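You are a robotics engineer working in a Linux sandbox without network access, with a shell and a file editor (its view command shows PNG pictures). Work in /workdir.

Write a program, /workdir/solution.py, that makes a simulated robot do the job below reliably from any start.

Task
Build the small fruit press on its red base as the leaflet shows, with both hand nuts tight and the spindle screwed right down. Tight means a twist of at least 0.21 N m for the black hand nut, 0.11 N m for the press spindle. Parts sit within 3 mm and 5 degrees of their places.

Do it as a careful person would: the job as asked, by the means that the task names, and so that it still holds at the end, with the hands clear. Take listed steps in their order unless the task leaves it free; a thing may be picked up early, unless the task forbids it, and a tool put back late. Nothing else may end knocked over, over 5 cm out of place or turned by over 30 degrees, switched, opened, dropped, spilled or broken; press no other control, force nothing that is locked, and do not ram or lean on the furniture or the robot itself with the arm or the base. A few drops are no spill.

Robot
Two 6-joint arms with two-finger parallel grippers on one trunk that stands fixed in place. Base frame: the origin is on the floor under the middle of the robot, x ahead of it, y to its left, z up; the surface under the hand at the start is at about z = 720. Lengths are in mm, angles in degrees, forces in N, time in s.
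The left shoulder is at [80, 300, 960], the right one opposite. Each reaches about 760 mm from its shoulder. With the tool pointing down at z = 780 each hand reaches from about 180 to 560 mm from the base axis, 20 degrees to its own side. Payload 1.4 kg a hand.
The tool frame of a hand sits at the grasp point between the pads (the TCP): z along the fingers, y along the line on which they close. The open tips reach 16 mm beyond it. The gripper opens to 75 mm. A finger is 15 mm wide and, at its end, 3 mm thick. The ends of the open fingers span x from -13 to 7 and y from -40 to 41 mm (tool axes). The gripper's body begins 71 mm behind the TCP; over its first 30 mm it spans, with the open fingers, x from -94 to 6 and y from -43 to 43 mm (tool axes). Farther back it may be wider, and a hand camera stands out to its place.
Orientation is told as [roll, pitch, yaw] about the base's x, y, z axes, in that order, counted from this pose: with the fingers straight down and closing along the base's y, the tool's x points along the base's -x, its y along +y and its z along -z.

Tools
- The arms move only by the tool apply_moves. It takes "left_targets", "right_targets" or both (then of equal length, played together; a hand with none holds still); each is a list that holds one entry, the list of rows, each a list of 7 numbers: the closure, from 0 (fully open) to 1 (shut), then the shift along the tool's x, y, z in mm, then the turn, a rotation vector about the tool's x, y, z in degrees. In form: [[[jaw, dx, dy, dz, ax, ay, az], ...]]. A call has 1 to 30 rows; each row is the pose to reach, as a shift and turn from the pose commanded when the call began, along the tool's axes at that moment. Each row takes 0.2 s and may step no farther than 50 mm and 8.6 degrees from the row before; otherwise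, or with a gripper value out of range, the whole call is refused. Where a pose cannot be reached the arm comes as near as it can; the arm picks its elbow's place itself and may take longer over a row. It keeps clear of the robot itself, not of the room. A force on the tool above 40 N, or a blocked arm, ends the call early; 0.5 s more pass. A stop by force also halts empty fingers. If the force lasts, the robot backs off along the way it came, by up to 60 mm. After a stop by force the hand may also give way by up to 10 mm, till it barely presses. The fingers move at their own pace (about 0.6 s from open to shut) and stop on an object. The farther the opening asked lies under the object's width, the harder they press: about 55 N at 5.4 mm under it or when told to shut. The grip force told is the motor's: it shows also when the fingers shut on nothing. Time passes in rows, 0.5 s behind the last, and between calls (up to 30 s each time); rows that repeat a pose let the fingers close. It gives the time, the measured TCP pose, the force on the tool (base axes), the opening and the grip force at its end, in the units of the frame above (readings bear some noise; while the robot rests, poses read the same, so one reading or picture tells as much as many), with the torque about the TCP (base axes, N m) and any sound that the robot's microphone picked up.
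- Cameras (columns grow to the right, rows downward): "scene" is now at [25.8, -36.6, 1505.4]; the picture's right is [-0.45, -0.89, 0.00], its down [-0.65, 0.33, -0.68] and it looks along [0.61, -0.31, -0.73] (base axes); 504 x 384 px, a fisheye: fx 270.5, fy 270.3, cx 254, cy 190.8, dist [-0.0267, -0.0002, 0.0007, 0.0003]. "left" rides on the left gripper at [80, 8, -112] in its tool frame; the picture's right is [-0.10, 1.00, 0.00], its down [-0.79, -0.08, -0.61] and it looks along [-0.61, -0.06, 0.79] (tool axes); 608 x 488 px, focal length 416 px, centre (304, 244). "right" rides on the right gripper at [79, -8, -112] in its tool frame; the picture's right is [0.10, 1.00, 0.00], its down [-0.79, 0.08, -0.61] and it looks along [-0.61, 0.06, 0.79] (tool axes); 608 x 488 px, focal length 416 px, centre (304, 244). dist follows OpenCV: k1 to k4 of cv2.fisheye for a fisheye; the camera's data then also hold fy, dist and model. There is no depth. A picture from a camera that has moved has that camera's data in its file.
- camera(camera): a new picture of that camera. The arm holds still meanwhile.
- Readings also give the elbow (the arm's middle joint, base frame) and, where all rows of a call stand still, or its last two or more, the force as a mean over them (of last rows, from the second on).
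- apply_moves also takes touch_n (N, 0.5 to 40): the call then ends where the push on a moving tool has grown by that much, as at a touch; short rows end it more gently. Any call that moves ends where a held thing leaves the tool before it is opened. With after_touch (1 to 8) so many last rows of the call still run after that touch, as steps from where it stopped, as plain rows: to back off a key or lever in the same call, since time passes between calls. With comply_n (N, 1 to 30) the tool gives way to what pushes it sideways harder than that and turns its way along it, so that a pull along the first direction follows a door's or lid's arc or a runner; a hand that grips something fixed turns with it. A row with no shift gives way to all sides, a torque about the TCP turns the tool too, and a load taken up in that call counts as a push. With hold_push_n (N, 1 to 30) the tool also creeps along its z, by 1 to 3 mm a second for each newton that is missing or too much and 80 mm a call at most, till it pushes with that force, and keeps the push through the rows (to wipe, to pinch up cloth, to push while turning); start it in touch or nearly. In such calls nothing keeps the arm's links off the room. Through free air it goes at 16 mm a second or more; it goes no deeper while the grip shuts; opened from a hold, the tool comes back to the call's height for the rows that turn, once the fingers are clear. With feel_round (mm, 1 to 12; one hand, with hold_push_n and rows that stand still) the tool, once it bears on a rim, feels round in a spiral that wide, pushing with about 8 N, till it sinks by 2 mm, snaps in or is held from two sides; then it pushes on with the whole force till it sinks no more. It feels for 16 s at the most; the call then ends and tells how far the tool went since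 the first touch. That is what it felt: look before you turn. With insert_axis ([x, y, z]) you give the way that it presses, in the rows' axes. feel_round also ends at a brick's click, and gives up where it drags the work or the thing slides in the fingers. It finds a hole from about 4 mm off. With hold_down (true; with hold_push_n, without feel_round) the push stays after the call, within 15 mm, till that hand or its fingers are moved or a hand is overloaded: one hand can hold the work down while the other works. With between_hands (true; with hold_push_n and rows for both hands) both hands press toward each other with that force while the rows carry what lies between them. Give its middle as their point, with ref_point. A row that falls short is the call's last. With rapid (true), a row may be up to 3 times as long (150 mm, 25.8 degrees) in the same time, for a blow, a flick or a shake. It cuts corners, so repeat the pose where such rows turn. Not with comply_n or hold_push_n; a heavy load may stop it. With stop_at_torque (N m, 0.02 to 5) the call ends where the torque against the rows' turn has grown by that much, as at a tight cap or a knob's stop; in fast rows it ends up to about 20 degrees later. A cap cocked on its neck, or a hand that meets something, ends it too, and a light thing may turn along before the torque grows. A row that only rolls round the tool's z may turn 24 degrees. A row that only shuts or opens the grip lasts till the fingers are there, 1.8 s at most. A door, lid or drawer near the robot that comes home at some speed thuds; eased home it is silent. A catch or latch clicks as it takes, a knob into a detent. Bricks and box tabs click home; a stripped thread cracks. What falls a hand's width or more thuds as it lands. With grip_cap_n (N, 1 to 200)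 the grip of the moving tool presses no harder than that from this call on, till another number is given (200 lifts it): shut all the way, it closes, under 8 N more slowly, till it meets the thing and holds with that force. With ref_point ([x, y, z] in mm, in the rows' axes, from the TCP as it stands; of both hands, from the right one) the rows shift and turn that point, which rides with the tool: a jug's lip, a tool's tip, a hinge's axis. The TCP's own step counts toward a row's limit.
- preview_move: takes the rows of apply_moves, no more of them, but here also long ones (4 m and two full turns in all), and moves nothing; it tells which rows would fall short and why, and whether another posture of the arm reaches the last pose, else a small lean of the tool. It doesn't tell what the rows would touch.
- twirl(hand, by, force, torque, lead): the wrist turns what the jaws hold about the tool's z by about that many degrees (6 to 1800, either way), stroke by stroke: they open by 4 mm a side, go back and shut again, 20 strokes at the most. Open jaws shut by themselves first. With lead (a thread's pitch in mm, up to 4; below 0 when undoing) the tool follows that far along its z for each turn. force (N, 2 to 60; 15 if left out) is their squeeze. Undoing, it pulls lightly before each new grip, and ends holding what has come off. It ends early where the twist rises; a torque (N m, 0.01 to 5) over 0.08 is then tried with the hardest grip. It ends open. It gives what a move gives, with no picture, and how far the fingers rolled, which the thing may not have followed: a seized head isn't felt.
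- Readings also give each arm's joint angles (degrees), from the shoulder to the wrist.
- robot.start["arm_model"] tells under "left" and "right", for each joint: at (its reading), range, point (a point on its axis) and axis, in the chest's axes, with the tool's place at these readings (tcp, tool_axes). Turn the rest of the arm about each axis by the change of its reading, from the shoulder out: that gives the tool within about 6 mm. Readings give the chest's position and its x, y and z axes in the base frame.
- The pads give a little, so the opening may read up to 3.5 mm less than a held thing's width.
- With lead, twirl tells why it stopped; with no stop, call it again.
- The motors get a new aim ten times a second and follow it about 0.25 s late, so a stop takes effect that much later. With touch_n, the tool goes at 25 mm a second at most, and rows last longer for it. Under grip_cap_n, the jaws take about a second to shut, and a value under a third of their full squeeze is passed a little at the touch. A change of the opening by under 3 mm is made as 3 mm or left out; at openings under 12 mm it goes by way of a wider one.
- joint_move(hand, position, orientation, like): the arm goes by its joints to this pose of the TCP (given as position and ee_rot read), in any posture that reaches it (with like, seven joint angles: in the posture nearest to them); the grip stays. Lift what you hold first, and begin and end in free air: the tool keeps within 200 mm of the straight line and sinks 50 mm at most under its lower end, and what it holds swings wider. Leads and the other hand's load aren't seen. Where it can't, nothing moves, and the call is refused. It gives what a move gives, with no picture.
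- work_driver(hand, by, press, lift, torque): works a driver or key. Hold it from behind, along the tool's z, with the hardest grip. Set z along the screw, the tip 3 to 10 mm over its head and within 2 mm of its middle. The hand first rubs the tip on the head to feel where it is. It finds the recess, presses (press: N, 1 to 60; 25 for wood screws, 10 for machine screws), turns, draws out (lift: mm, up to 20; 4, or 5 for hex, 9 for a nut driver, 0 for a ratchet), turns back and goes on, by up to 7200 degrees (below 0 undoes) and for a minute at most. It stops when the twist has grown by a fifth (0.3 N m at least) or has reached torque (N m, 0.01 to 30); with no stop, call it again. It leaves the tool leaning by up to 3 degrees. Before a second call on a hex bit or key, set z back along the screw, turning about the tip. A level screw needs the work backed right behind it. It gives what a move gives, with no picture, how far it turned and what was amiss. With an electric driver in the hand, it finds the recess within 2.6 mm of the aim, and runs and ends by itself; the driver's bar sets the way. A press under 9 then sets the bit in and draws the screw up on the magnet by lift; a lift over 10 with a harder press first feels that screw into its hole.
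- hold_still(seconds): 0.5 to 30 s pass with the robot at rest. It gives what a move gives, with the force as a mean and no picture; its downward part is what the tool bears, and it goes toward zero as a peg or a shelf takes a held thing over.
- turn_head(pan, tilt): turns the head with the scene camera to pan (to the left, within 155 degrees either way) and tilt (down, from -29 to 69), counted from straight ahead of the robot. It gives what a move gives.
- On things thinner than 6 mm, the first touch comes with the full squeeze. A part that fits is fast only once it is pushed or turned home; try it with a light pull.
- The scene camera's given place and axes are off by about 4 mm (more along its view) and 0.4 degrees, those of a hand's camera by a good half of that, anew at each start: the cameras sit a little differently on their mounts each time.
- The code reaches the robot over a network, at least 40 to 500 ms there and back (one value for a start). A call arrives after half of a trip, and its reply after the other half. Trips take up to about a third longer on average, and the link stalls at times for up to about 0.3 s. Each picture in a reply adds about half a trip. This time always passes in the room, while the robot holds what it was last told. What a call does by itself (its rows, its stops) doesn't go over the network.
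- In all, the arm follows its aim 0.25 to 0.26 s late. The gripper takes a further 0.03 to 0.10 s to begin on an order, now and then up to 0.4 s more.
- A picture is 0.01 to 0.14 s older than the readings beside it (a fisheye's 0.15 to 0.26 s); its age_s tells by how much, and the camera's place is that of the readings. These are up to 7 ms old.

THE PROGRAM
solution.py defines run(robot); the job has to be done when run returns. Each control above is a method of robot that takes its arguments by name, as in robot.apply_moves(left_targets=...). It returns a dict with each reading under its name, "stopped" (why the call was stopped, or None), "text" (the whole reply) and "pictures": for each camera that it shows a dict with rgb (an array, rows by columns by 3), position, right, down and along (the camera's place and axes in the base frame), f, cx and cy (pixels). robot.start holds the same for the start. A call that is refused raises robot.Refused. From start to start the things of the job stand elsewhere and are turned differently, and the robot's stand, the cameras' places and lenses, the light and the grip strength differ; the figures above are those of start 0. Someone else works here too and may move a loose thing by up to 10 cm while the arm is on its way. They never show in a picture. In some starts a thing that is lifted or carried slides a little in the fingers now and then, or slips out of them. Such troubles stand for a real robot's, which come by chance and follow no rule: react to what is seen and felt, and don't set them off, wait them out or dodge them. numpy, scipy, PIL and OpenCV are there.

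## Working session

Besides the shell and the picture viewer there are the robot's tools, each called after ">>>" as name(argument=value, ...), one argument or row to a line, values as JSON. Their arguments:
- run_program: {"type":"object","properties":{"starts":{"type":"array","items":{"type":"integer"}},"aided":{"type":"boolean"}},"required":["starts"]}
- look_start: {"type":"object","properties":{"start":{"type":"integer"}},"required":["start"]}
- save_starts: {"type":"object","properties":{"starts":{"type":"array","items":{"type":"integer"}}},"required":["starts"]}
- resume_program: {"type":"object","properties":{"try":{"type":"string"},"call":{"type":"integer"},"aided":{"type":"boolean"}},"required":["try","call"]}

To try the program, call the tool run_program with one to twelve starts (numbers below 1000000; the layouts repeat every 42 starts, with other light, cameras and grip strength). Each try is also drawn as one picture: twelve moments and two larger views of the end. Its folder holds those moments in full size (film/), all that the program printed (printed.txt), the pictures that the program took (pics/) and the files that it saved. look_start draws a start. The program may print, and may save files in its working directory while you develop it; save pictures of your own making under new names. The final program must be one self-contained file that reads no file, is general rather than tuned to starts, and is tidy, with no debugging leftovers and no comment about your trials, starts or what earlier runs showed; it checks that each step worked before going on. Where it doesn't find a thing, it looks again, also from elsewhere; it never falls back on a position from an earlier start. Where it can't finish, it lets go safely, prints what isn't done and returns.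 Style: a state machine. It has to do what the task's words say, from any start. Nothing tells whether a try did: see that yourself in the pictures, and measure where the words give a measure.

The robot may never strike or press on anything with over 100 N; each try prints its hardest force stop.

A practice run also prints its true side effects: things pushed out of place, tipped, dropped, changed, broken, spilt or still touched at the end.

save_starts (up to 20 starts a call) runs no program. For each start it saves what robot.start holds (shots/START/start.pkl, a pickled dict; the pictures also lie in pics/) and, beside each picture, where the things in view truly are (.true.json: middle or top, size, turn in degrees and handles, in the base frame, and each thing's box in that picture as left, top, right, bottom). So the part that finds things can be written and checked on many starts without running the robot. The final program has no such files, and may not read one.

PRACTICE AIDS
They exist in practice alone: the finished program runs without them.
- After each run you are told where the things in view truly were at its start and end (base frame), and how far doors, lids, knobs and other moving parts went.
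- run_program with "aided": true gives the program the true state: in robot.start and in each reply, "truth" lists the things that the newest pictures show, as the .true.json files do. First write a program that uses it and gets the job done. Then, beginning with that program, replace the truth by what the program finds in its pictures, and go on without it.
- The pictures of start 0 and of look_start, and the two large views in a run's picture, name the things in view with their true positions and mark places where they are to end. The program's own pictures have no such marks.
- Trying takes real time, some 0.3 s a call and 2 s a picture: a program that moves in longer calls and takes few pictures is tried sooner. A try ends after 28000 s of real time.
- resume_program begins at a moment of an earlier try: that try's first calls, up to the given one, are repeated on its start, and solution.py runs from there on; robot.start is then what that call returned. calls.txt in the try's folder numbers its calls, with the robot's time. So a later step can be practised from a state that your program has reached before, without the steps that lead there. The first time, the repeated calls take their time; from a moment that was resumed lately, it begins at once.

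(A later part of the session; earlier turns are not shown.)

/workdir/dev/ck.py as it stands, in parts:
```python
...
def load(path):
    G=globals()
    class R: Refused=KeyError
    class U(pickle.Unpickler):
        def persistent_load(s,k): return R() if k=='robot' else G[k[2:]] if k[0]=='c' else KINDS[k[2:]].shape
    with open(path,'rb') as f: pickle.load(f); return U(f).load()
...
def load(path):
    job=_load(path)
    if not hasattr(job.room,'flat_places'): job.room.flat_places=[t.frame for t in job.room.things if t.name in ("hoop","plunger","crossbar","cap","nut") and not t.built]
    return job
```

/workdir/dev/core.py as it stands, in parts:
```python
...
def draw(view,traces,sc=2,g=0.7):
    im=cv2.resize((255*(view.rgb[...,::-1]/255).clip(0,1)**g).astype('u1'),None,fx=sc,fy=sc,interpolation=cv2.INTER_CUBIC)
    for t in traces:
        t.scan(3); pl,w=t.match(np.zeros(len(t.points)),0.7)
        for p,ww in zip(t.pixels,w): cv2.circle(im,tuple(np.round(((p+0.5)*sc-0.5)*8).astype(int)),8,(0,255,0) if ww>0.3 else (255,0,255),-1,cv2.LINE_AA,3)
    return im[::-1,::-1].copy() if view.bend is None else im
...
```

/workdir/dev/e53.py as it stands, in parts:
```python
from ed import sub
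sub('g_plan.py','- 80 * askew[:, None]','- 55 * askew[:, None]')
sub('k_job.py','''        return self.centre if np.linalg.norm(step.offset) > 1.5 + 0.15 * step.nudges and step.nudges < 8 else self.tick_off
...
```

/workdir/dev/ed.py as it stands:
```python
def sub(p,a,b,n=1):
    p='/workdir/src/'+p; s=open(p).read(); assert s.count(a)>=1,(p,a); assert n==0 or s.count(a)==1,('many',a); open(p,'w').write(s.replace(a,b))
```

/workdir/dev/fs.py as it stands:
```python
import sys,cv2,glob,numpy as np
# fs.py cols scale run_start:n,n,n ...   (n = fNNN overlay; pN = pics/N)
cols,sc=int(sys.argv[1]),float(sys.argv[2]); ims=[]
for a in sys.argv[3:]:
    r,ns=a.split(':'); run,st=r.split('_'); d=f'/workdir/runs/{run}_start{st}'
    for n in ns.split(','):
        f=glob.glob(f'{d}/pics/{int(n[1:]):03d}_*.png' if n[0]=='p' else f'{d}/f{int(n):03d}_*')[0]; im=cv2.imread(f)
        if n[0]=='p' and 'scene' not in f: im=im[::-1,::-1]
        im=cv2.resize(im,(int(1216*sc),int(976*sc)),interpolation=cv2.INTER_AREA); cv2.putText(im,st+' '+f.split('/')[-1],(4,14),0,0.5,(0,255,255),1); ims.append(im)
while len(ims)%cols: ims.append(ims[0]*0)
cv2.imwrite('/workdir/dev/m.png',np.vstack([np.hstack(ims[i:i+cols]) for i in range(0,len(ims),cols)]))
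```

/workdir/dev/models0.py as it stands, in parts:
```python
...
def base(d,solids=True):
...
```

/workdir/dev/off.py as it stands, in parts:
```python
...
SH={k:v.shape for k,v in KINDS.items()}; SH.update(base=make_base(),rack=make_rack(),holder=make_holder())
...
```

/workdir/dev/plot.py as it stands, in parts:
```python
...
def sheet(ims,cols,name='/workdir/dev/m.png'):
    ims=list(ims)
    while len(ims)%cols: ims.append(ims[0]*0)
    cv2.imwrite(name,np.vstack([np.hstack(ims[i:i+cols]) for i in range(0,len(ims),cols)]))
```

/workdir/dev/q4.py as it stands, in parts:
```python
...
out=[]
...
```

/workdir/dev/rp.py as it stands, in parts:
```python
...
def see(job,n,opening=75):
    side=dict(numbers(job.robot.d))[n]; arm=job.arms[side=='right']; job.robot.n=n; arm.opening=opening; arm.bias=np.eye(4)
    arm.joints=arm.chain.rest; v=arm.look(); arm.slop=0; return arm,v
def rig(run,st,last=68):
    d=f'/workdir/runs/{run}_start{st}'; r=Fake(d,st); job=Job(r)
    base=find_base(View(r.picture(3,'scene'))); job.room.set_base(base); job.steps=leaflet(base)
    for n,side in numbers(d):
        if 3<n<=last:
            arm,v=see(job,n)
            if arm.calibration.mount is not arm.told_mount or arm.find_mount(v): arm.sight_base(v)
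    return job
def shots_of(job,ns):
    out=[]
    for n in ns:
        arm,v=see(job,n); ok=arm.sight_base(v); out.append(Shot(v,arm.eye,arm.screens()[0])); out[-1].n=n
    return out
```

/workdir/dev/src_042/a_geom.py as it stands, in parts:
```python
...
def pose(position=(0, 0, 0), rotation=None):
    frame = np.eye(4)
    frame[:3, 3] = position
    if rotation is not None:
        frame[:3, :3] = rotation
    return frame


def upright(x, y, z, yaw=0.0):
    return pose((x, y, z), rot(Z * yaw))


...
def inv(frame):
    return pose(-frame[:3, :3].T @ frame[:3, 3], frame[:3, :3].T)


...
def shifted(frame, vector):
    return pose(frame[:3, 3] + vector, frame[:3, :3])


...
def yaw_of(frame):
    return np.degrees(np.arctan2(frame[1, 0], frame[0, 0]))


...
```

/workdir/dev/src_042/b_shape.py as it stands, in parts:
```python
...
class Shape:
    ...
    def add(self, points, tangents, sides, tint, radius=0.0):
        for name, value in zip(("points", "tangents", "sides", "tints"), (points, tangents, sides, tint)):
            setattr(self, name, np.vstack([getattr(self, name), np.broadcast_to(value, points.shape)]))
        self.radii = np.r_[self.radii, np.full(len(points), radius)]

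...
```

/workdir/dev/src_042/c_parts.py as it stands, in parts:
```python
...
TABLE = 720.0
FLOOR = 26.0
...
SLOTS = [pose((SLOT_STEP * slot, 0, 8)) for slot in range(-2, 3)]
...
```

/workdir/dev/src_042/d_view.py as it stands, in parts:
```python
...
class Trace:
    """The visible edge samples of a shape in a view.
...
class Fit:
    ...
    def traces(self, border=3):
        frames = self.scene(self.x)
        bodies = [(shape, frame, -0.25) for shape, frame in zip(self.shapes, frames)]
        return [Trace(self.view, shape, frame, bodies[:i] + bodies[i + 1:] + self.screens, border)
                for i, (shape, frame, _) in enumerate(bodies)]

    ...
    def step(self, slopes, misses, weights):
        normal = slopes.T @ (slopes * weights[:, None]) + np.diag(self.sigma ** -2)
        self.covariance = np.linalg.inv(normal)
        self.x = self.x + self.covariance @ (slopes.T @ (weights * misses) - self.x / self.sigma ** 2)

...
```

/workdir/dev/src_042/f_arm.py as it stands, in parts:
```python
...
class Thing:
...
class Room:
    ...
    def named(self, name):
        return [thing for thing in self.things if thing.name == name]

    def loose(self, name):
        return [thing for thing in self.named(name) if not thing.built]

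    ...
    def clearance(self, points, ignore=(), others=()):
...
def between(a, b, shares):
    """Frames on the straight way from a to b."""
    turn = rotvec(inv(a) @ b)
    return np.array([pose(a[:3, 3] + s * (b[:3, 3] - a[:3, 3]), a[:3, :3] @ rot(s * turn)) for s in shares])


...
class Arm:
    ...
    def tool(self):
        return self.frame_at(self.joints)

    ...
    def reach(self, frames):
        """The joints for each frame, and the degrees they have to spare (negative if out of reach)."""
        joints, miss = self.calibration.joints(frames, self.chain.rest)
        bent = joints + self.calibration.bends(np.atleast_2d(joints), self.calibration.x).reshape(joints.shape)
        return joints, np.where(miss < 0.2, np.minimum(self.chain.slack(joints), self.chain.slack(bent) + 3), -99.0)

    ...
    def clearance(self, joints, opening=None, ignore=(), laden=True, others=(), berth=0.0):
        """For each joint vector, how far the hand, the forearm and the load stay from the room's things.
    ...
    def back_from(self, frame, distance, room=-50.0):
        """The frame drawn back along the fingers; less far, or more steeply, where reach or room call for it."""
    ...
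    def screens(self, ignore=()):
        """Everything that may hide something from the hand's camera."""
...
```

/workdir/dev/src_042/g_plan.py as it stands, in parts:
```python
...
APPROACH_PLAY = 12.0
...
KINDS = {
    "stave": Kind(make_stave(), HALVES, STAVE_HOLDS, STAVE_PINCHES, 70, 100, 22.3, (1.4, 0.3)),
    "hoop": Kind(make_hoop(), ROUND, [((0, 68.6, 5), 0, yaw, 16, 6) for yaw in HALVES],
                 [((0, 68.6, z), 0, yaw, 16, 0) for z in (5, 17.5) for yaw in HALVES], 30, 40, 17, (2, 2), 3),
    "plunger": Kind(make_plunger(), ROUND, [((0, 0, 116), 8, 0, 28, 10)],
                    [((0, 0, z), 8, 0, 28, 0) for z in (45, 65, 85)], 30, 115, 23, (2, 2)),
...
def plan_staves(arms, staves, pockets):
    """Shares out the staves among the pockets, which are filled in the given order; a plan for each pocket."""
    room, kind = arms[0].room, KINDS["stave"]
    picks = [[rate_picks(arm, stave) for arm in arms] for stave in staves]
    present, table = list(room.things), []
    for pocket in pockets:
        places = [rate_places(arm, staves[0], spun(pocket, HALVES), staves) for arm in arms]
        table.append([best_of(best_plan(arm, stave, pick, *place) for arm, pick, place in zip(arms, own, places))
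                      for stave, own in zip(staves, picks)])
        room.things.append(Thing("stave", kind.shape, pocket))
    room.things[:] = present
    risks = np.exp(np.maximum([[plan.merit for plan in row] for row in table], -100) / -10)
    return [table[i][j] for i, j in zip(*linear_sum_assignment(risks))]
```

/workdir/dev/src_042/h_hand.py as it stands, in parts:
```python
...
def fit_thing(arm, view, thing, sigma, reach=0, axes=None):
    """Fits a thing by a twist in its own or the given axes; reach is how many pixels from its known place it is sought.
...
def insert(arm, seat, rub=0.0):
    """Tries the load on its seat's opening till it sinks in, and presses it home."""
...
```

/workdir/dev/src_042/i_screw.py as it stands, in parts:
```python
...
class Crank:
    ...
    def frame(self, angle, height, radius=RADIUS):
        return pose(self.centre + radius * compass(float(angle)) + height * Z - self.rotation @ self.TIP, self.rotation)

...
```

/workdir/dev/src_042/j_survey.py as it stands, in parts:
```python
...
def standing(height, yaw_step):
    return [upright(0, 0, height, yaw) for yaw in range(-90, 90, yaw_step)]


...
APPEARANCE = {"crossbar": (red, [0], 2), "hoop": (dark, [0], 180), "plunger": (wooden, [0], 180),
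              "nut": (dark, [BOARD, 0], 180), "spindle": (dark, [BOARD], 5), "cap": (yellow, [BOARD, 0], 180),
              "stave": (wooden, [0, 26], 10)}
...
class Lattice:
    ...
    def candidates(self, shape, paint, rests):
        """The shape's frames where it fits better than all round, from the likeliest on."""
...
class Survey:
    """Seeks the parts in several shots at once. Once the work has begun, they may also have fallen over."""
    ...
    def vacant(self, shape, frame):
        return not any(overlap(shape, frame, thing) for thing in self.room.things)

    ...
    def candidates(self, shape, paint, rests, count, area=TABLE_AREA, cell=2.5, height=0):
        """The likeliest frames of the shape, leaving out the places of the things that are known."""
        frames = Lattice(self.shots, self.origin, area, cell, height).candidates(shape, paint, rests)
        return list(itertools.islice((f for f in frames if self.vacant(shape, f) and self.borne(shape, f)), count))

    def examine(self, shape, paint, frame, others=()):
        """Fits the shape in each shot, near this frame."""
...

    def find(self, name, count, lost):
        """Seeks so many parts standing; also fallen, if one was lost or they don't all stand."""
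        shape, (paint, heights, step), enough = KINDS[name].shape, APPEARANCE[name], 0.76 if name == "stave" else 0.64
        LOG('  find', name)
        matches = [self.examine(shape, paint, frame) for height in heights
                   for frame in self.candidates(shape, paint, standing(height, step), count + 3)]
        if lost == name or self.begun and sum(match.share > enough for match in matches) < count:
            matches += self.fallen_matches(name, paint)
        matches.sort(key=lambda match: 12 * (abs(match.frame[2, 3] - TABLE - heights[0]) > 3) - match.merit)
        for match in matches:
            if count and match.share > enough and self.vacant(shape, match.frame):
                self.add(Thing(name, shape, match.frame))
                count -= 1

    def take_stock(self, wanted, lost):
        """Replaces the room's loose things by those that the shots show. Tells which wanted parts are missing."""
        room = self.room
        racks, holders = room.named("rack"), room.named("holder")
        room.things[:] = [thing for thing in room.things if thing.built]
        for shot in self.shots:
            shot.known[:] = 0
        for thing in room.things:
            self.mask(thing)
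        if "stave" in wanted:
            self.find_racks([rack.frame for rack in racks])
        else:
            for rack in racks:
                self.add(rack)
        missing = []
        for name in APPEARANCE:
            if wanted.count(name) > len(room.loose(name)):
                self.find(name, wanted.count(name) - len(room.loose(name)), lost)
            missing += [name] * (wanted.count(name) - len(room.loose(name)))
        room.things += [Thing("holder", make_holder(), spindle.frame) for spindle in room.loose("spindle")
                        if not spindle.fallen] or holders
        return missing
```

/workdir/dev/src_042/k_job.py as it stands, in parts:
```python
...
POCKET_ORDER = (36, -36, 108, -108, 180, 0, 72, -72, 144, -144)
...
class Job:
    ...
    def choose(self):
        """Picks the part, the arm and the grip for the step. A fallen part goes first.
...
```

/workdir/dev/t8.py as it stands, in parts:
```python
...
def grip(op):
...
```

```bash
cd /workdir && grep -h "MOVE stave" runs/03[789]_start*/log.txt runs/041_start*/log.txt | sed 's/[][]/ /g' | awk '{side=$4; y=$9; key=side" rack"(y>0?"L":"R")" w"$6" seat "int($12/10)*10","int($13/10)*10; n[key]++; m[key]+=$5; if(!(key in lo)||$5<lo[key])lo[key]=$5} END{for(k in n) printf "%s n=%d mean=%.1f min=%.1f\n",k,n[k],m[k]/n[k],lo[k]}' | sort; grep -h TROUBLE runs/03[789]_start*/log.txt runs/041_start*/log.txt | cut -d' ' -f3- | cut -c1-80 | sort | uniq -c
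```

```text
left rackL w(12, seat 410,-100 n=2 mean=6.2 min=6.2
left rackL w(12, seat 410,-80 n=2 mean=-63.6 min=-132.8
left rackL w(12, seat 410,-90 n=7 mean=5.7 min=4.8
left rackL w(12, seat 420,-100 n=2 mean=7.5 min=7.1
left rackL w(12, seat 420,-80 n=1 mean=6.6 min=6.6
left rackL w(12, seat 420,-90 n=15 mean=6.2 min=3.0
left rackL w(12, seat 430,-90 n=2 mean=6.0 min=5.8
left rackL w(12, seat 440,0 n=2 mean=2.6 min=2.6
left rackL w(12, seat 450,0 n=8 mean=2.5 min=2.2
left rackL w(12, seat 460,0 n=1 mean=2.7 min=2.7
left rackL w(31, seat 390,-50 n=1 mean=11.6 min=11.6
left rackL w(31, seat 400,-50 n=11 mean=11.5 min=8.4
left rackL w(31, seat 400,-60 n=3 mean=12.0 min=11.7
left rackL w(31, seat 410,-10 n=3 mean=4.6 min=3.6
left rackL w(31, seat 410,-20 n=3 mean=5.5 min=5.5
left rackL w(31, seat 410,-40 n=1 mean=12.3 min=12.3
left rackL w(31, seat 410,-50 n=12 mean=12.0 min=11.1
left rackL w(31, seat 410,-60 n=3 mean=12.4 min=12.3
left rackL w(31, seat 420,-10 n=6 mean=5.6 min=5.5
left rackL w(31, seat 420,-20 n=2 mean=5.7 min=5.6
left rackL w(31, seat 420,0 n=1 mean=5.6 min=5.6
left rackL w(31, seat 430,-10 n=1 mean=5.6 min=5.6
left rackL w(31, seat 450,0 n=1 mean=4.7 min=4.7
left rackL w(31, seat 460,0 n=1 mean=3.1 min=3.1
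left rackL w(31, seat 490,-110 n=4 mean=-13.7 min=-14.7
left rackL w(31, seat 500,-110 n=1 mean=-12.4 min=-12.4
left rackL w(31, seat 520,-100 n=1 mean=6.7 min=6.7
left rackL w(31, seat 530,-100 n=1 mean=3.7 min=3.7
right rackL w(12, seat 410,-10 n=1 mean=6.8 min=6.8
right rackL w(12, seat 410,-20 n=3 mean=7.5 min=5.2
right rackL w(12, seat 420,-10 n=2 mean=8.6 min=8.3
right rackL w(12, seat 420,-20 n=5 mean=8.7 min=8.5
right rackL w(12, seat 440,0 n=1 mean=3.5 min=3.5
right rackL w(12, seat 450,0 n=8 mean=3.6 min=3.5
right rackL w(12, seat 450,10 n=1 mean=3.6 min=3.6
right rackL w(12, seat 460,0 n=1 mean=3.6 min=3.6
right rackL w(31, seat 390,-50 n=1 mean=8.8 min=8.8
right rackL w(31, seat 440,0 n=1 mean=4.1 min=4.1
right rackL w(31, seat 440,10 n=1 mean=3.4 min=3.4
right rackL w(31, seat 450,0 n=7 mean=3.7 min=2.7
right rackL w(31, seat 460,0 n=2 mean=5.0 min=5.0
right rackL w(31, seat 510,-10 n=1 mean=11.0 min=11.0
right rackL w(31, seat 510,-100 n=1 mean=11.0 min=11.0
right rackL w(31, seat 510,-20 n=1 mean=9.7 min=9.7
right rackL w(31, seat 510,-90 n=2 mean=8.1 min=7.5
right rackL w(31, seat 520,-10 n=3 mean=10.7 min=9.8
right rackL w(31, seat 520,-20 n=1 mean=10.8 min=10.8
right rackL w(31, seat 520,-80 n=1 mean=7.2 min=7.2
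right rackL w(31, seat 520,-90 n=12 mean=7.6 min=6.1
right rackL w(31, seat 530,-10 n=2 mean=11.6 min=11.4
right rackL w(31, seat 530,-90 n=4 mean=8.1 min=7.3
right rackR w(12, seat 0,0 n=1 mean=-20.8 min=-20.8
right rackR w(12, seat 420,-10 n=3 mean=8.4 min=8.4
right rackR w(12, seat 430,-10 n=1 mean=8.5 min=8.5
right rackR w(12, seat 480,-110 n=6 mean=1.4 min=-12.0
right rackR w(12, seat 480,-120 n=1 mean=6.6 min=6.6
right rackR w(12, seat 490,-100 n=1 mean=0.9 min=0.9
right rackR w(12, seat 490,-110 n=9 mean=3.8 min=-0.9
right rackR w(12, seat 490,-120 n=6 mean=3.3 min=0.9
right rackR w(12, seat 500,-110 n=2 mean=4.2 min=2.3
right rackR w(31, seat 440,-110 n=5 mean=10.5 min=9.0
right rackR w(31, seat 440,-120 n=1 mean=12.5 min=12.5
right rackR w(31, seat 440,0 n=1 mean=6.0 min=6.0
right rackR w(31, seat 450,-100 n=1 mean=9.3 min=9.3
right rackR w(31, seat 450,-110 n=13 mean=10.0 min=6.0
right rackR w(31, seat 450,-120 n=6 mean=10.8 min=9.7
right rackR w(31, seat 460,-110 n=4 mean=10.9 min=9.5
right rackR w(31, seat 480,0 n=6 mean=-3.9 min=-5.5
right rackR w(31, seat 490,0 n=21 mean=-4.2 min=-6.0
right rackR w(31, seat 490,10 n=1 mean=-4.9 min=-4.9
right rackR w(31, seat 500,0 n=2 mean=-4.1 min=-5.5
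right rackR w(31, seat 510,-10 n=1 mean=12.5 min=12.5
right rackR w(31, seat 510,-20 n=1 mean=11.8 min=11.8
right rackR w(31, seat 510,-80 n=1 mean=10.1 min=10.1
right rackR w(31, seat 520,-10 n=8 mean=11.4 min=9.6
right rackR w(31, seat 520,-100 n=1 mean=11.6 min=11.6
right rackR w(31, seat 520,-20 n=8 mean=10.7 min=-1.4
right rackR w(31, seat 520,-50 n=1 mean=-3.7 min=-3.7
right rackR w(31, seat 520,-90 n=4 mean=10.3 min=7.7
right rackR w(31, seat 530,-10 n=4 mean=11.8 min=10.6
right rackR w(31, seat 530,-20 n=1 mean=12.4 min=12.4
right rackR w(31, seat 530,-50 n=15 mean=-3.9 min=-5.4
right rackR w(31, seat 530,-60 n=6 mean=-3.2 min=-4.1
right rackR w(31, seat 530,-90 n=2 mean=11.4 min=11.3
right rackR w(31, seat 540,-40 n=1 mean=-4.6 min=-4.6
right rackR w(31, seat 540,-50 n=6 mean=-3.2 min=-4.9
right rackR w(31, seat 540,-60 n=1 mean=-4.2 min=-4.2
      5 something lies in the way of the hoop
      1 the crossbar is not where it was
      1 the hoop has slid in the fingers
      2 the hoop is not where it was
      2 the left arm was stopped: stopped in row 6 (left hand): the held thing left the 
      1 the left arm was stopped: stopped in row 8 (left hand): the held thing left the 
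      8 the nut is not on its thread
      4 the nut is not where it was
      1 the right arm can't reach there
      2 the right arm was stopped: out of reach
      1 the right arm was stopped: stopped in row 15 (right hand): the held thing left t
      3 the right arm was stopped: stopped in row 6 (right hand): the held thing left th
      1 the spindle is not where it was
      2 the stave does not go in
      1 the stave has slid in the fingers
      3 the stave is not where it was
      1 the stave is out of reach
```

```bash
cd /workdir && python3 dev/fs.py 4 0.33 042_78:p422,p450,p506,p508,p527,p598,p600,p610,p674,p676,p699,p702; sed -n '455,478p;543,558p' runs/042_start78/calls.txt | awk '{printf "%s@%s:%s ", $1,$2,substr($4,1,3)}'
```

```text
455@881.1:app 456@882.3:app 457@886.3:app 458@886.4:cam 459@888.4:app 460@888.4:cam 461@890.5:app 462@891.9:app 463@893.6:app 464@894.6:app 465@895.5:app 466@897.0:app 467@901.6:app 468@903.1:app 469@904.5:app 470@909.5:app 471@909.5:cam 472@912.7:app 473@912.8:cam 474@916.1:app 475@916.2:cam 476@920.6:app 477@925.6:app 478@926.5:app 543@1094.2:cam 544@1125.4:app 545@1128.5:app 546@1128.6:cam 547@1130.6:app 548@1130.7:cam 549@1131.8:app 550@1132.8:app 551@1134.0:app 552@1136.0:app 553@1137.6:app 554@1141.9:app 555@1143.2:app 556@1144.4:app 557@1147.9:app 558@1148.0:cam 
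```

View /workdir/dev/m.png

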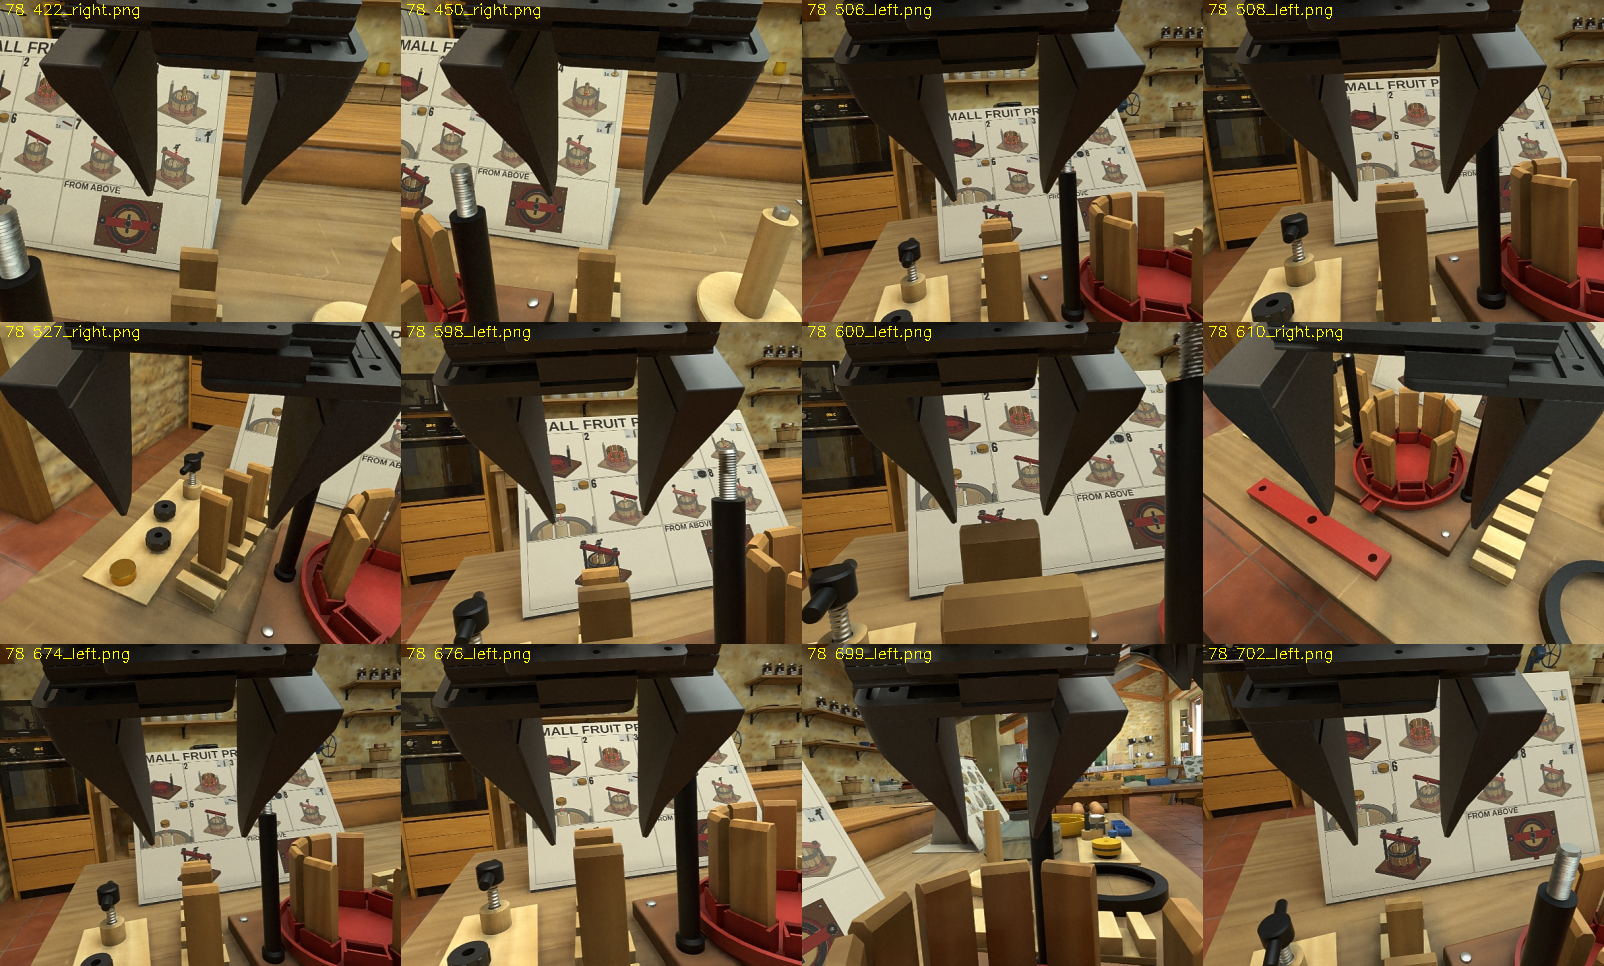

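```bash
cd /workdir/dev && cat > r2.py <<'EOF'
from rp import *
job=rig('042',78,93); room=job.room; B=room.base.frame; o=np.r_[(475,-58)-B[:2,3],0]; room.clutter=0
P=lambda x,y,z,a:upright(x-o[0],y-o[1],z,a)
for f in (P(516,115,720,-8.8),P(493,-230,720,2.4)): room.add(Thing('rack',SH['rack'],f))
for n,f in (('crossbar',P(316,-2,720,-89)),('hoop',P(404,-374,720,0)),('plunger',P(582,-388,720,0)),('nut',P(520,232,726,0)),('nut',P(462,208,726,0)),('cap',P(402,220,726,0))): room.add(Thing(n,SH[n],f))
for a in POCKET_ORDER[:5]: room.things.append(Thing('stave',SH['stave'],B@upright(0,0,FLOOR,a)@pose(64*X),True))
for f in (P(431,128,728,-9),P(494,119,746,-9),P(558,108,728,-9),P(536,-228,728,2),P(579,-227,728,2)): room.add(Thing('stave',SH['stave'],f))
steps=job.steps[5:10]
for p in plan_staves(job.arms,room.loose('stave'),[s.seat for s in steps]):
    print(p.arm.side,round(p.merit,1),p.grip.width,p.grip.tilt,p.grip.frame[:3,3],p.thing.frame[:3,3]+o,p.seat[:3,3]+o)
ims=[]
for n in (337,339):
    arm,v=see(job,n,30); print(n,'tool',arm.tool[:3,3]+o,arm.tool[:3,2],arm.joints,'clear',arm.clearance(arm.joints,30))
    for t in room.loose('stave')[:3]:
        f=fit_thing(arm,v,t,[10,10,2.5,.7,.7,3],25 if n==337 else 6); print('   ',t.frame[:3,3]+o,f.x,f.found,f.share)
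        if t is room.loose('stave')[0]: ims.append(draw(v,f.traces()+[Trace(v,SH['base'],inv(arm.eye)@B,arm.screens([room.base]))],1.4))
    G=shifted(arm.tool,38*arm.tool[:3,2]); j=arm.reach(G)
    print('  goal',G[:3,3]+o,j,[(t.name,round(float(arm.clearance(j[0],30,[u for u in room.things if u is not t])[0]),1)) for t in room.things][:14])
sheet(ims,2)
EOF
time python3 r2.py
```

```text
right -7.7 12 40 [-0.   -3.41 91.62] [431. 128. 728.] [539.   -57.97 746.  ]
right -3.6 31 30 [-2.88  0.   99.  ] [ 579. -227.  728.] [494.75   2.88 746.  ]
right -0.3 12 10 [-0.   -0.14 92.57] [ 536. -228.  728.] [ 494.8  -118.86  746.  ]
left 4.7 31 25 [-2.26  0.   99.22] [558. 108. 728.] [423.21 -20.4  746.  ]
left 5.0 12 25 [-0.   -1.84 78.31] [494. 119. 746.] [423.24 -95.64 746.  ]
337 tool [431.9   54.88 921.99] [ 0.1   0.64 -0.76] [ 38.2   33.28  78.69  33.99  63.02 -35.57] clear [16.23]
    [431. 128. 728.] [ 9.05 20.27  3.91 -0.05  0.26 -1.96 -0.37] [61] [0.64]
    [494. 119. 746.] [-1.65 -1.48 -0.12  0.02  0.06  0.35 -0.  ] [31] [0.97]
    [558. 108. 728.] [-2.06  0.06 -0.94  0.27  0.17 -0.28  0.12] [59] [1.]
  goal [435.51  79.1  892.94] (array([ 40.29,  38.61,  76.79,  29.66,  64.12, -33.6 ]), array(48.61)) [('base', 3.3), ('robot', 45.0), ('rack', 45.0), ('rack', 45.0), ('crossbar', 45.0), ('hoop', 45.0), ('plunger', 45.0), ('nut', 45.0), ('nut', 45.0), ('cap', 45.0), ('stave', 45.0), ('stave', 45.0), ('stave', 45.0), ('stave', 45.0)]
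339 tool [434.57  93.32 866.9 ] [ 0.08  0.64 -0.77] [ 41.5   42.87  75.39  27.28  64.07 -32.84] clear [-6.19]
    [431. 128. 728.] [-2.58  2.15  0.29 -0.02  0.01  5.98 -0.01] [51] [0.53]
    [494. 119. 746.] [-0.96 -0.49 -0.72  0.08  0.04  0.19  0.06] [63] [0.97]
    [558. 108. 728.] [-0.03  1.79 -1.85 -0.29  0.1  -0.4   0.2 ] [50] [0.98]
  goal [437.46 117.46 837.69] (array([ 43.39,  49.15,  71.11,  24.48,  65.07, -31.07]), array(39.73)) [('base', -1.4), ('robot', 45.0), ('rack', 45.0), ('rack', 45.0), ('crossbar', 45.0), ('hoop', 45.0), ('plunger', 45.0), ('nut', 45.0), ('nut', 45.0), ('cap', 45.0), ('stave', 45.0), ('stave', 45.0), ('stave', 8.7), ('stave', 45.0)]
real	0m10.736s
user	0m10.681s
sys	0m0.243s
```

View /workdir/dev/m.png

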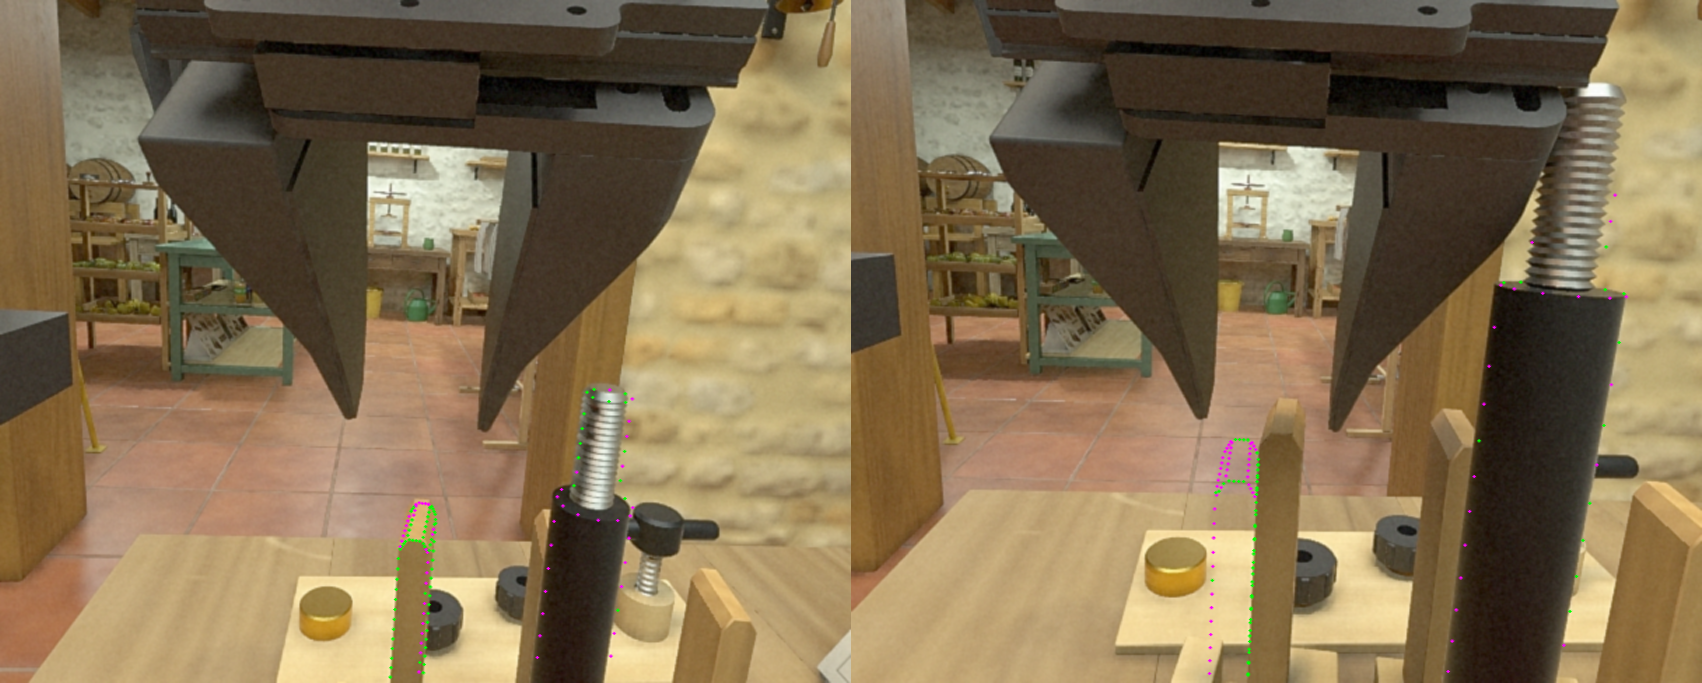

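```bash
cd /workdir/dev && cat > r3.py <<'EOF'
from rp import *
import time
job=rig('042',78,93); room=job.room; B=room.base.frame; o=np.r_[(475,-58)-B[:2,3],0]; room.clutter=0
P=lambda x,y,z,a:upright(x-o[0],y-o[1],z,a)
keep=list(room.things)
def setup(built):
    room.things[:]=keep
    for f in (P(516,115,720,-8.8),P(493,-230,720,2.4)): room.add(Thing('rack',SH['rack'],f))
    for a in built: room.things.append(Thing('stave',SH['stave'],B@upright(0,0,FLOOR,a)@pose(64*X),True))
rest=['crossbar','hoop','plunger','nut','nut','cap','spindle']
for built,ns in ((POCKET_ORDER[:5],[356,358,360,362,365,367,370,372,374]),(POCKET_ORDER[:9],[733,735,737,739,742,744,746,748,750]),(POCKET_ORDER[:9],[754,756,758,760,763,765,767,769,771])):
    setup(built); S=shots_of(job,ns); sv=Survey(room,S,False)
    print(sv.take_stock(rest+['stave']*(10-len(built)),[]),[(t.name,(t.frame[:3,3]+o).round()) for t in room.things if not t.built and t.name=='stave'])
    for h in (0,2.5):
        t=time.time(); C=sv.candidates(SH['stave'],wooden,standing(26,10),5,height=h); print(' h',h,time.time()-t)
        for f in C: m=sv.examine(SH['stave'],wooden,f); print('  cand',f[:3,3]+o,round(yaw_of(f)),round(m.share,2),round(m.merit))
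EOF
time python3 r3.py
```

```text
['stave', 'stave'] [('stave', array([ 536., -228.,  728.])), ('stave', array([ 579., -226.,  728.])), ('stave', array([558., 108., 728.]))]
 h 0 0.9460146427154541
  cand [417.5 249.5 746. ] 10 0.43 -54
  cand [ 520. -268.  746.] 10 0.33 -266
  cand [632.5  99.5 746. ] -30 0.44 -49
  cand [ 477.5 -270.5  746. ] 10 0.28 -313
  cand [ 497.5 -268.   746. ] 10 0.29 -296
 h 2.5 1.6899027824401855
  cand [442.5 127.  746. ] -10 0.94 384
  cand [495.  119.5 746. ] -10 0.79 172
  cand [445. 157. 746.] 0 0.5 -96
  cand [390.  249.5 746. ] 10 0.46 -46
  cand [502.5 149.5 746. ] -20 0.48 -114
['stave'] []
 h 0 1.1602983474731445
  cand [ 520. -268.  746.] 10 0.3 -292
  cand [ 532.5 -268.   746. ] 10 0.27 -296
  cand [ 497.5 -268.   746. ] 10 0.26 -342
  cand [632.5  99.5 746. ] -30 0.39 -100
  cand [ 477.5 -270.5  746. ] 10 0.31 -291
 h 2.5 1.8433659076690674
  cand [492.5 122.  748.5] -10 0.92 306
  cand [500.  149.5 746. ] -10 0.53 -64
  cand [390.  249.5 746. ] 10 0.43 -58
  cand [ 470.  -148.   748.5] -50 0.48 -77
  cand [ 477.5 -190.5  748.5] 20 0.41 -113
['stave'] []
 h 0 0.8603813648223877
  cand [505.  154.5 746. ] 10 0.5 -69
  cand [502.5 139.5 746. ] -90 0.4 -172
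  cand [490.  119.5 746. ] 10 0.67 74
  cand [512.5 127.  746. ] 10 0.56 -20
  cand [475.  114.5 746. ] 20 0.51 -66
 h 2.5 1.7902312278747559
  cand [492.5 119.5 748.5] -10 0.93 312
  cand [492.5  89.5 746. ] 10 0.44 -127
  cand [470.   72.  748.5] -10 0.46 -112
  cand [457.5  84.5 746. ] 0 0.43 -158
  cand [465.   54.5 746. ] 0 0.47 -117
real	1m28.565s
user	1m47.422s
sys	0m6.861s
```

```bash
cd /workdir/dev && cat > /tmp/w.py <<'EOF'
import sys; sys.path.insert(0,'/workdir/dev')
from ed import sub
sub('j_survey.py','''    def find(self, name, count, lost):
        """Seeks so many parts standing; also fallen, if one was lost or they don't all stand."""
        shape, (paint, heights, step), enough = KINDS[name].shape, APPEARANCE[name], 0.76 if name == "stave" else 0.64
        matches = [self.examine(shape, paint, frame) for height in heights
                   for frame in self.candidates(shape, paint, standing(height, step), count + 3)]
''','''    def find(self, name, count, lost, former):
        """Seeks so many parts at their former frames and standing anywhere; also fallen, if one was lost or they
        don't all stand. A stave may stand on a rack, which a flat box would blot out."""
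        shape, (paint, heights, step) = KINDS[name].shape, APPEARANCE[name]
        enough, depth = (0.76, 2.5) if name == "stave" else (0.64, 0)
        frames = [frame for frame in former if self.vacant(shape, frame)]
        for height in heights:
            frames += self.candidates(shape, paint, standing(height, step), count + 3, height=depth)
        matches = [self.examine(shape, paint, frame) for frame in frames]
''')
sub('j_survey.py','''        racks, holders = room.named("rack"), room.named("holder")
''','''        racks, holders = room.named("rack"), room.named("holder")
        former = {name: [thing.frame for thing in room.loose(name) if not thing.fallen] for name in APPEARANCE}
''')
sub('j_survey.py','''len(room.loose(name)), lost)''','''len(room.loose(name)), lost, former[name])''')
sub('g_plan.py','''    """Shares out the staves among the pockets, which are filled in the given order; a plan for each pocket."""''',
'''    """Shares out the staves among the pockets, which are filled in the given order; a plan for each pocket.

    A stave that stands free, outside a rack's slot, had best go first.
    """''')
sub('g_plan.py','''    return [table[i][j] for i, j in zip(*linear_sum_assignment(risks))]''',
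'''    risks[1:] += [abs(stave.frame[2, 3] - TABLE - SLOTS[0][2, 3]) > 4 for stave in staves]
    return [table[i][j] for i, j in zip(*linear_sum_assignment(risks))]''')
EOF
python3 /tmp/w.py; cat q4.py; cat ck.py
```

```text
# plan the whole sequence from cal.pkl
from ck import *
import core,time
out=[]
def LOG(*a):
    if a[0]=='MOVE': out.append('%s%s%d%s:%.0f'%(a[1][:3] if a[1]!='stave' else 'WT'[a[4][0]<20],a[2][0],a[4][1],'' if a[-1]=='final' else '>',a[3]) if a[4] else a[1]+'XXX')
core.LOG=LOG
for fn in sorted(glob.glob(f'/workdir/runs/{sys.argv[1]}/cal.pkl')):
    job=load(fn); job.room.things[1]=Room().things[0]; job.room.stand=Room().stand; out.clear(); t0=time.time()
    if job.room.clutter: continue
    try:
      while job.steps:
        job.choose(); p=job.plan
        if p.final and p.thing.name in('crossbar','nut','spindle'):
            a,h=p.arm,p.arm.partner
            h.joints=h.reach(pose((240, h.outward * 480, TABLE + 310), heading(h.outward * 45, 10)))[0]; h.opening=42
            a.load,a.in_hand,a.opening=p.thing,inv(p.grip.frame),p.grip.width
            a.joints=a.reach(holding_at(a,p.seat,(KINDS[p.thing.name].rim+13)*Z))[0]; p.thing.frame=a.tool@a.in_hand
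            spot = p.seat[:3, 3] + (50 * h.outward * Y if p.thing.name == "crossbar" else 20 * Z)
            f=h.lookout(spot, -10 * h.outward, 35, 280); j,sl=h.reach(f); c=h.clearance(j,others=h.others)[0]; path=h.route(j); h.joints=j
            v=mkview(np.zeros((488,608,3),'u1')); n=len(Trace(v,p.thing.shape,inv(h.eye)@p.thing.frame,h.screens([p.thing])).points)
            out[-1]+='[c%d/%d s%d d%d n%d]'%(c,h.clearance(path,others=h.others).min(),sl,np.linalg.norm(h.eye[:3,3]-spot),n); a.load=None
        if p.seat is None: p.thing.frame=job.step.seat; out[-1]+='RELAY'
        else: p.thing.frame=p.seat
        if p.final or p.seat is None:
            if p.thing.name=='nut': q,sw=plan_strokes(job.arms,p.thing,job.step.seat); out[-1]+='(%s%d/%d)'%(q.arm.side[0],q.grip.tilt,sw)
            p.thing.built=True; job.steps.pop(0)
    except Trouble as t: out.append(str(t))
    print(fn.split('/')[-2][-2:],' '.join(out),int(time.time()-t0),flush=True)
from off import *
import __main__
def load(path):
    G=globals()
    class R: Refused=KeyError
    class U(pickle.Unpickler):
        def persistent_load(s,k): return R() if k=='robot' else G[k[2:]] if k[0]=='c' else KINDS[k[2:]].shape
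    with open(path,'rb') as f: pickle.load(f); return U(f).load()
Arm.snags=[]
Chain.straight=13.8
_load=load
def load(path):
    job=_load(path)
    if not hasattr(job.room,'flat_places'): job.room.flat_places=[t.frame for t in job.room.things if t.name in ("hoop","plunger","crossbar","cap","nut") and not t.built]
    return jobTraceback (most recent call last):
  File "/tmp/w.py", line 3, in <module>
    sub('j_survey.py','''    def find(self, name, count, lost):
    ~~~^^^^^^^^^^^^^^^^^^^^^^^^^^^^^^^^^^^^^^^^^^^^^^^^^^^^^^^^
            """Seeks so many parts standing; also fallen, if one was lost or they don't all stand."""
            ^^^^^^^^^^^^^^^^^^^^^^^^^^^^^^^^^^^^^^^^^^^^^^^^^^^^^^^^^^^^^^^^^^^^^^^^^^^^^^^^^^^^^^^^^
    ...<11 lines>...
            matches = [self.examine(shape, paint, frame) for frame in frames]
            ^^^^^^^^^^^^^^^^^^^^^^^^^^^^^^^^^^^^^^^^^^^^^^^^^^^^^^^^^^^^^^^^^
    ''')
    ^^^^
  File "/workdir/dev/ed.py", line 2, in sub
    p='/workdir/src/'+p; s=open(p).read(); assert s.count(a)>=1,(p,a); assert n==0 or s.count(a)==1,('many',a); open(p,'w').write(s.replace(a,b))
                                                  ^^^^^^^^^^^^^
AssertionError: ('/workdir/src/j_survey.py', '    def find(self, name, count, lost):\n        """Seeks so many parts standing; also fallen, if one was lost or they don\'t all stand."""\n        shape, (paint, heights, step), enough = KINDS[name].shape, APPEARANCE[name], 0.76 if name == "stave" else 0.64\n        matches = [self.examine(shape, paint, frame) for height in heights\n                   for frame in self.candidates(shape, paint, standing(height, step), count + 3)]\n')
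```

```bash
cd /workdir/dev && grep -n "def find(self" -A16 ../src/j_survey.py; grep -n "def plan_staves" -A16 ../src/g_plan.py
```

```text
292:    def find(self, name, count, lost):
293-        """Seeks so many parts standing; also fallen, if one was lost or they don't all stand."""
294-        shape, (paint, heights, step), enough = KINDS[name].shape, APPEARANCE[name], 0.76 if name == "stave" else 0.64
295-        LOG('  find', name)
296-        matches = [self.examine(shape, paint, frame) for height in heights
297-                   for frame in self.candidates(shape, paint, standing(height, step), count + 3)]
298-        if lost == name or self.begun and sum(match.share > enough for match in matches) < count:
299-            matches += self.fallen_matches(name, paint)
300-        matches.sort(key=lambda match: 12 * (abs(match.frame[2, 3] - TABLE - heights[0]) > 3) - match.merit)
301-        for match in matches:
302-            if count and match.share > enough and self.vacant(shape, match.frame):
303-                self.add(Thing(name, shape, match.frame))
304-                count -= 1
305-
306-    def take_stock(self, wanted, lost):
307-        """Replaces the room's loose things by those that the shots show. Tells which wanted parts are missing."""
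308-        room = self.room
267:def plan_staves(arms, staves, pockets):
268-    """Shares out the staves among the pockets, which are filled in the given order; a plan for each pocket."""
269-    room, kind = arms[0].room, KINDS["stave"]
270-    picks = [[rate_picks(arm, stave) for arm in arms] for stave in staves]
271-    present, table = list(room.things), []
272-    for pocket in pockets:
273-        places = [rate_places(arm, staves[0], spun(pocket, HALVES), staves) for arm in arms]
274-        table.append([best_of(best_plan(arm, stave, pick, *place) for arm, pick, place in zip(arms, own, places))
275-                      for stave, own in zip(staves, picks)])
276-        room.things.append(Thing("stave", kind.shape, pocket))
277-    room.things[:] = present
278-    risks = np.exp(np.maximum([[plan.merit for plan in row] for row in table], -100) / -10)
279-    return [table[i][j] for i, j in zip(*linear_sum_assignment(risks))]
280-
281-
```

```bash
cd /workdir/dev && sed -i "/LOG('  find', name)/d" ../src/j_survey.py && python3 /tmp/w.py && cat > r4.py <<'EOF'
# approach clearances over a planned sequence
from ck import *
import core,time
for fn in sorted(glob.glob(f'/workdir/runs/{sys.argv[1]}/cal.pkl')):
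    job=load(fn); out=[]
    if job.room.clutter: continue
    while job.steps:
        job.choose(); p=job.plan; a=p.arm; a.opening=p.grip.width+p.grip.spare+APPROACH_PLAY
        G=p.thing.frame@upright(0,0,0,p.turn)@p.grip.frame; F=a.back_from(G,110,8); r=[]
        for room in (-50,1):
            N=a.back_from(G,38,room); j=a.reach(np.concatenate([between(F,N,np.linspace(0,1,8)),between(N,G,np.linspace(0,1,6))]))[0]
            c=a.clearance(j,ignore=[p.thing]); r.append((c[:8].min(),c[8:-1].min(),c[-1],N))
        ch=np.linalg.norm((r[0][3]-r[1][3])[:3,3])
        if min(r[0][:3])<2 or ch>0.1: out.append('%s%s%d[%.0f %.0f %.0f%s]'%(p.thing.name[:3] if p.thing.name!='stave' else 'WT'[p.grip.width<20],a.side[0],p.grip.tilt,*r[0][:3],' -> %.0f %.0f d%.0f'%(*r[1][:2],ch) if ch>0.1 else ''))
        p.thing.frame=job.step.seat if p.seat is None else p.seat
        if p.final or p.seat is None: p.thing.built=True; job.steps.pop(0)
    print(fn.split('/')[-2][-2:],' '.join(out),flush=True)
EOF
(python3 r4.py '041_start*' > /tmp/a.txt 2>&1 &  python3 r4.py '039_start*' > /tmp/b.txt 2>&1; wait; cat /tmp/a.txt /tmp/b.txt)
```

```text
67 cror35[17 8 2]
68 cror30[35 8 2] nutr15[0 2 5]
71 capl30[0 4 7] cror30[27 9 2]
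72 Wr30[19 1 8] cror30[7 2 2]
74 capl30[2 3 7] cror30[30 9 2]
75 Tr40[2 3 8] cror30[30 8 2]
76 capl30[1 7 8] cror30[30 9 2]
77 cror25[26 9 2]
50 
51 cror30[31 8 2]
52 cror35[16 8 2]
53 cror35[14 8 2]
54 cror40[18 8 2]
55 capl30[1 6 8] cror35[24 8 1]
```

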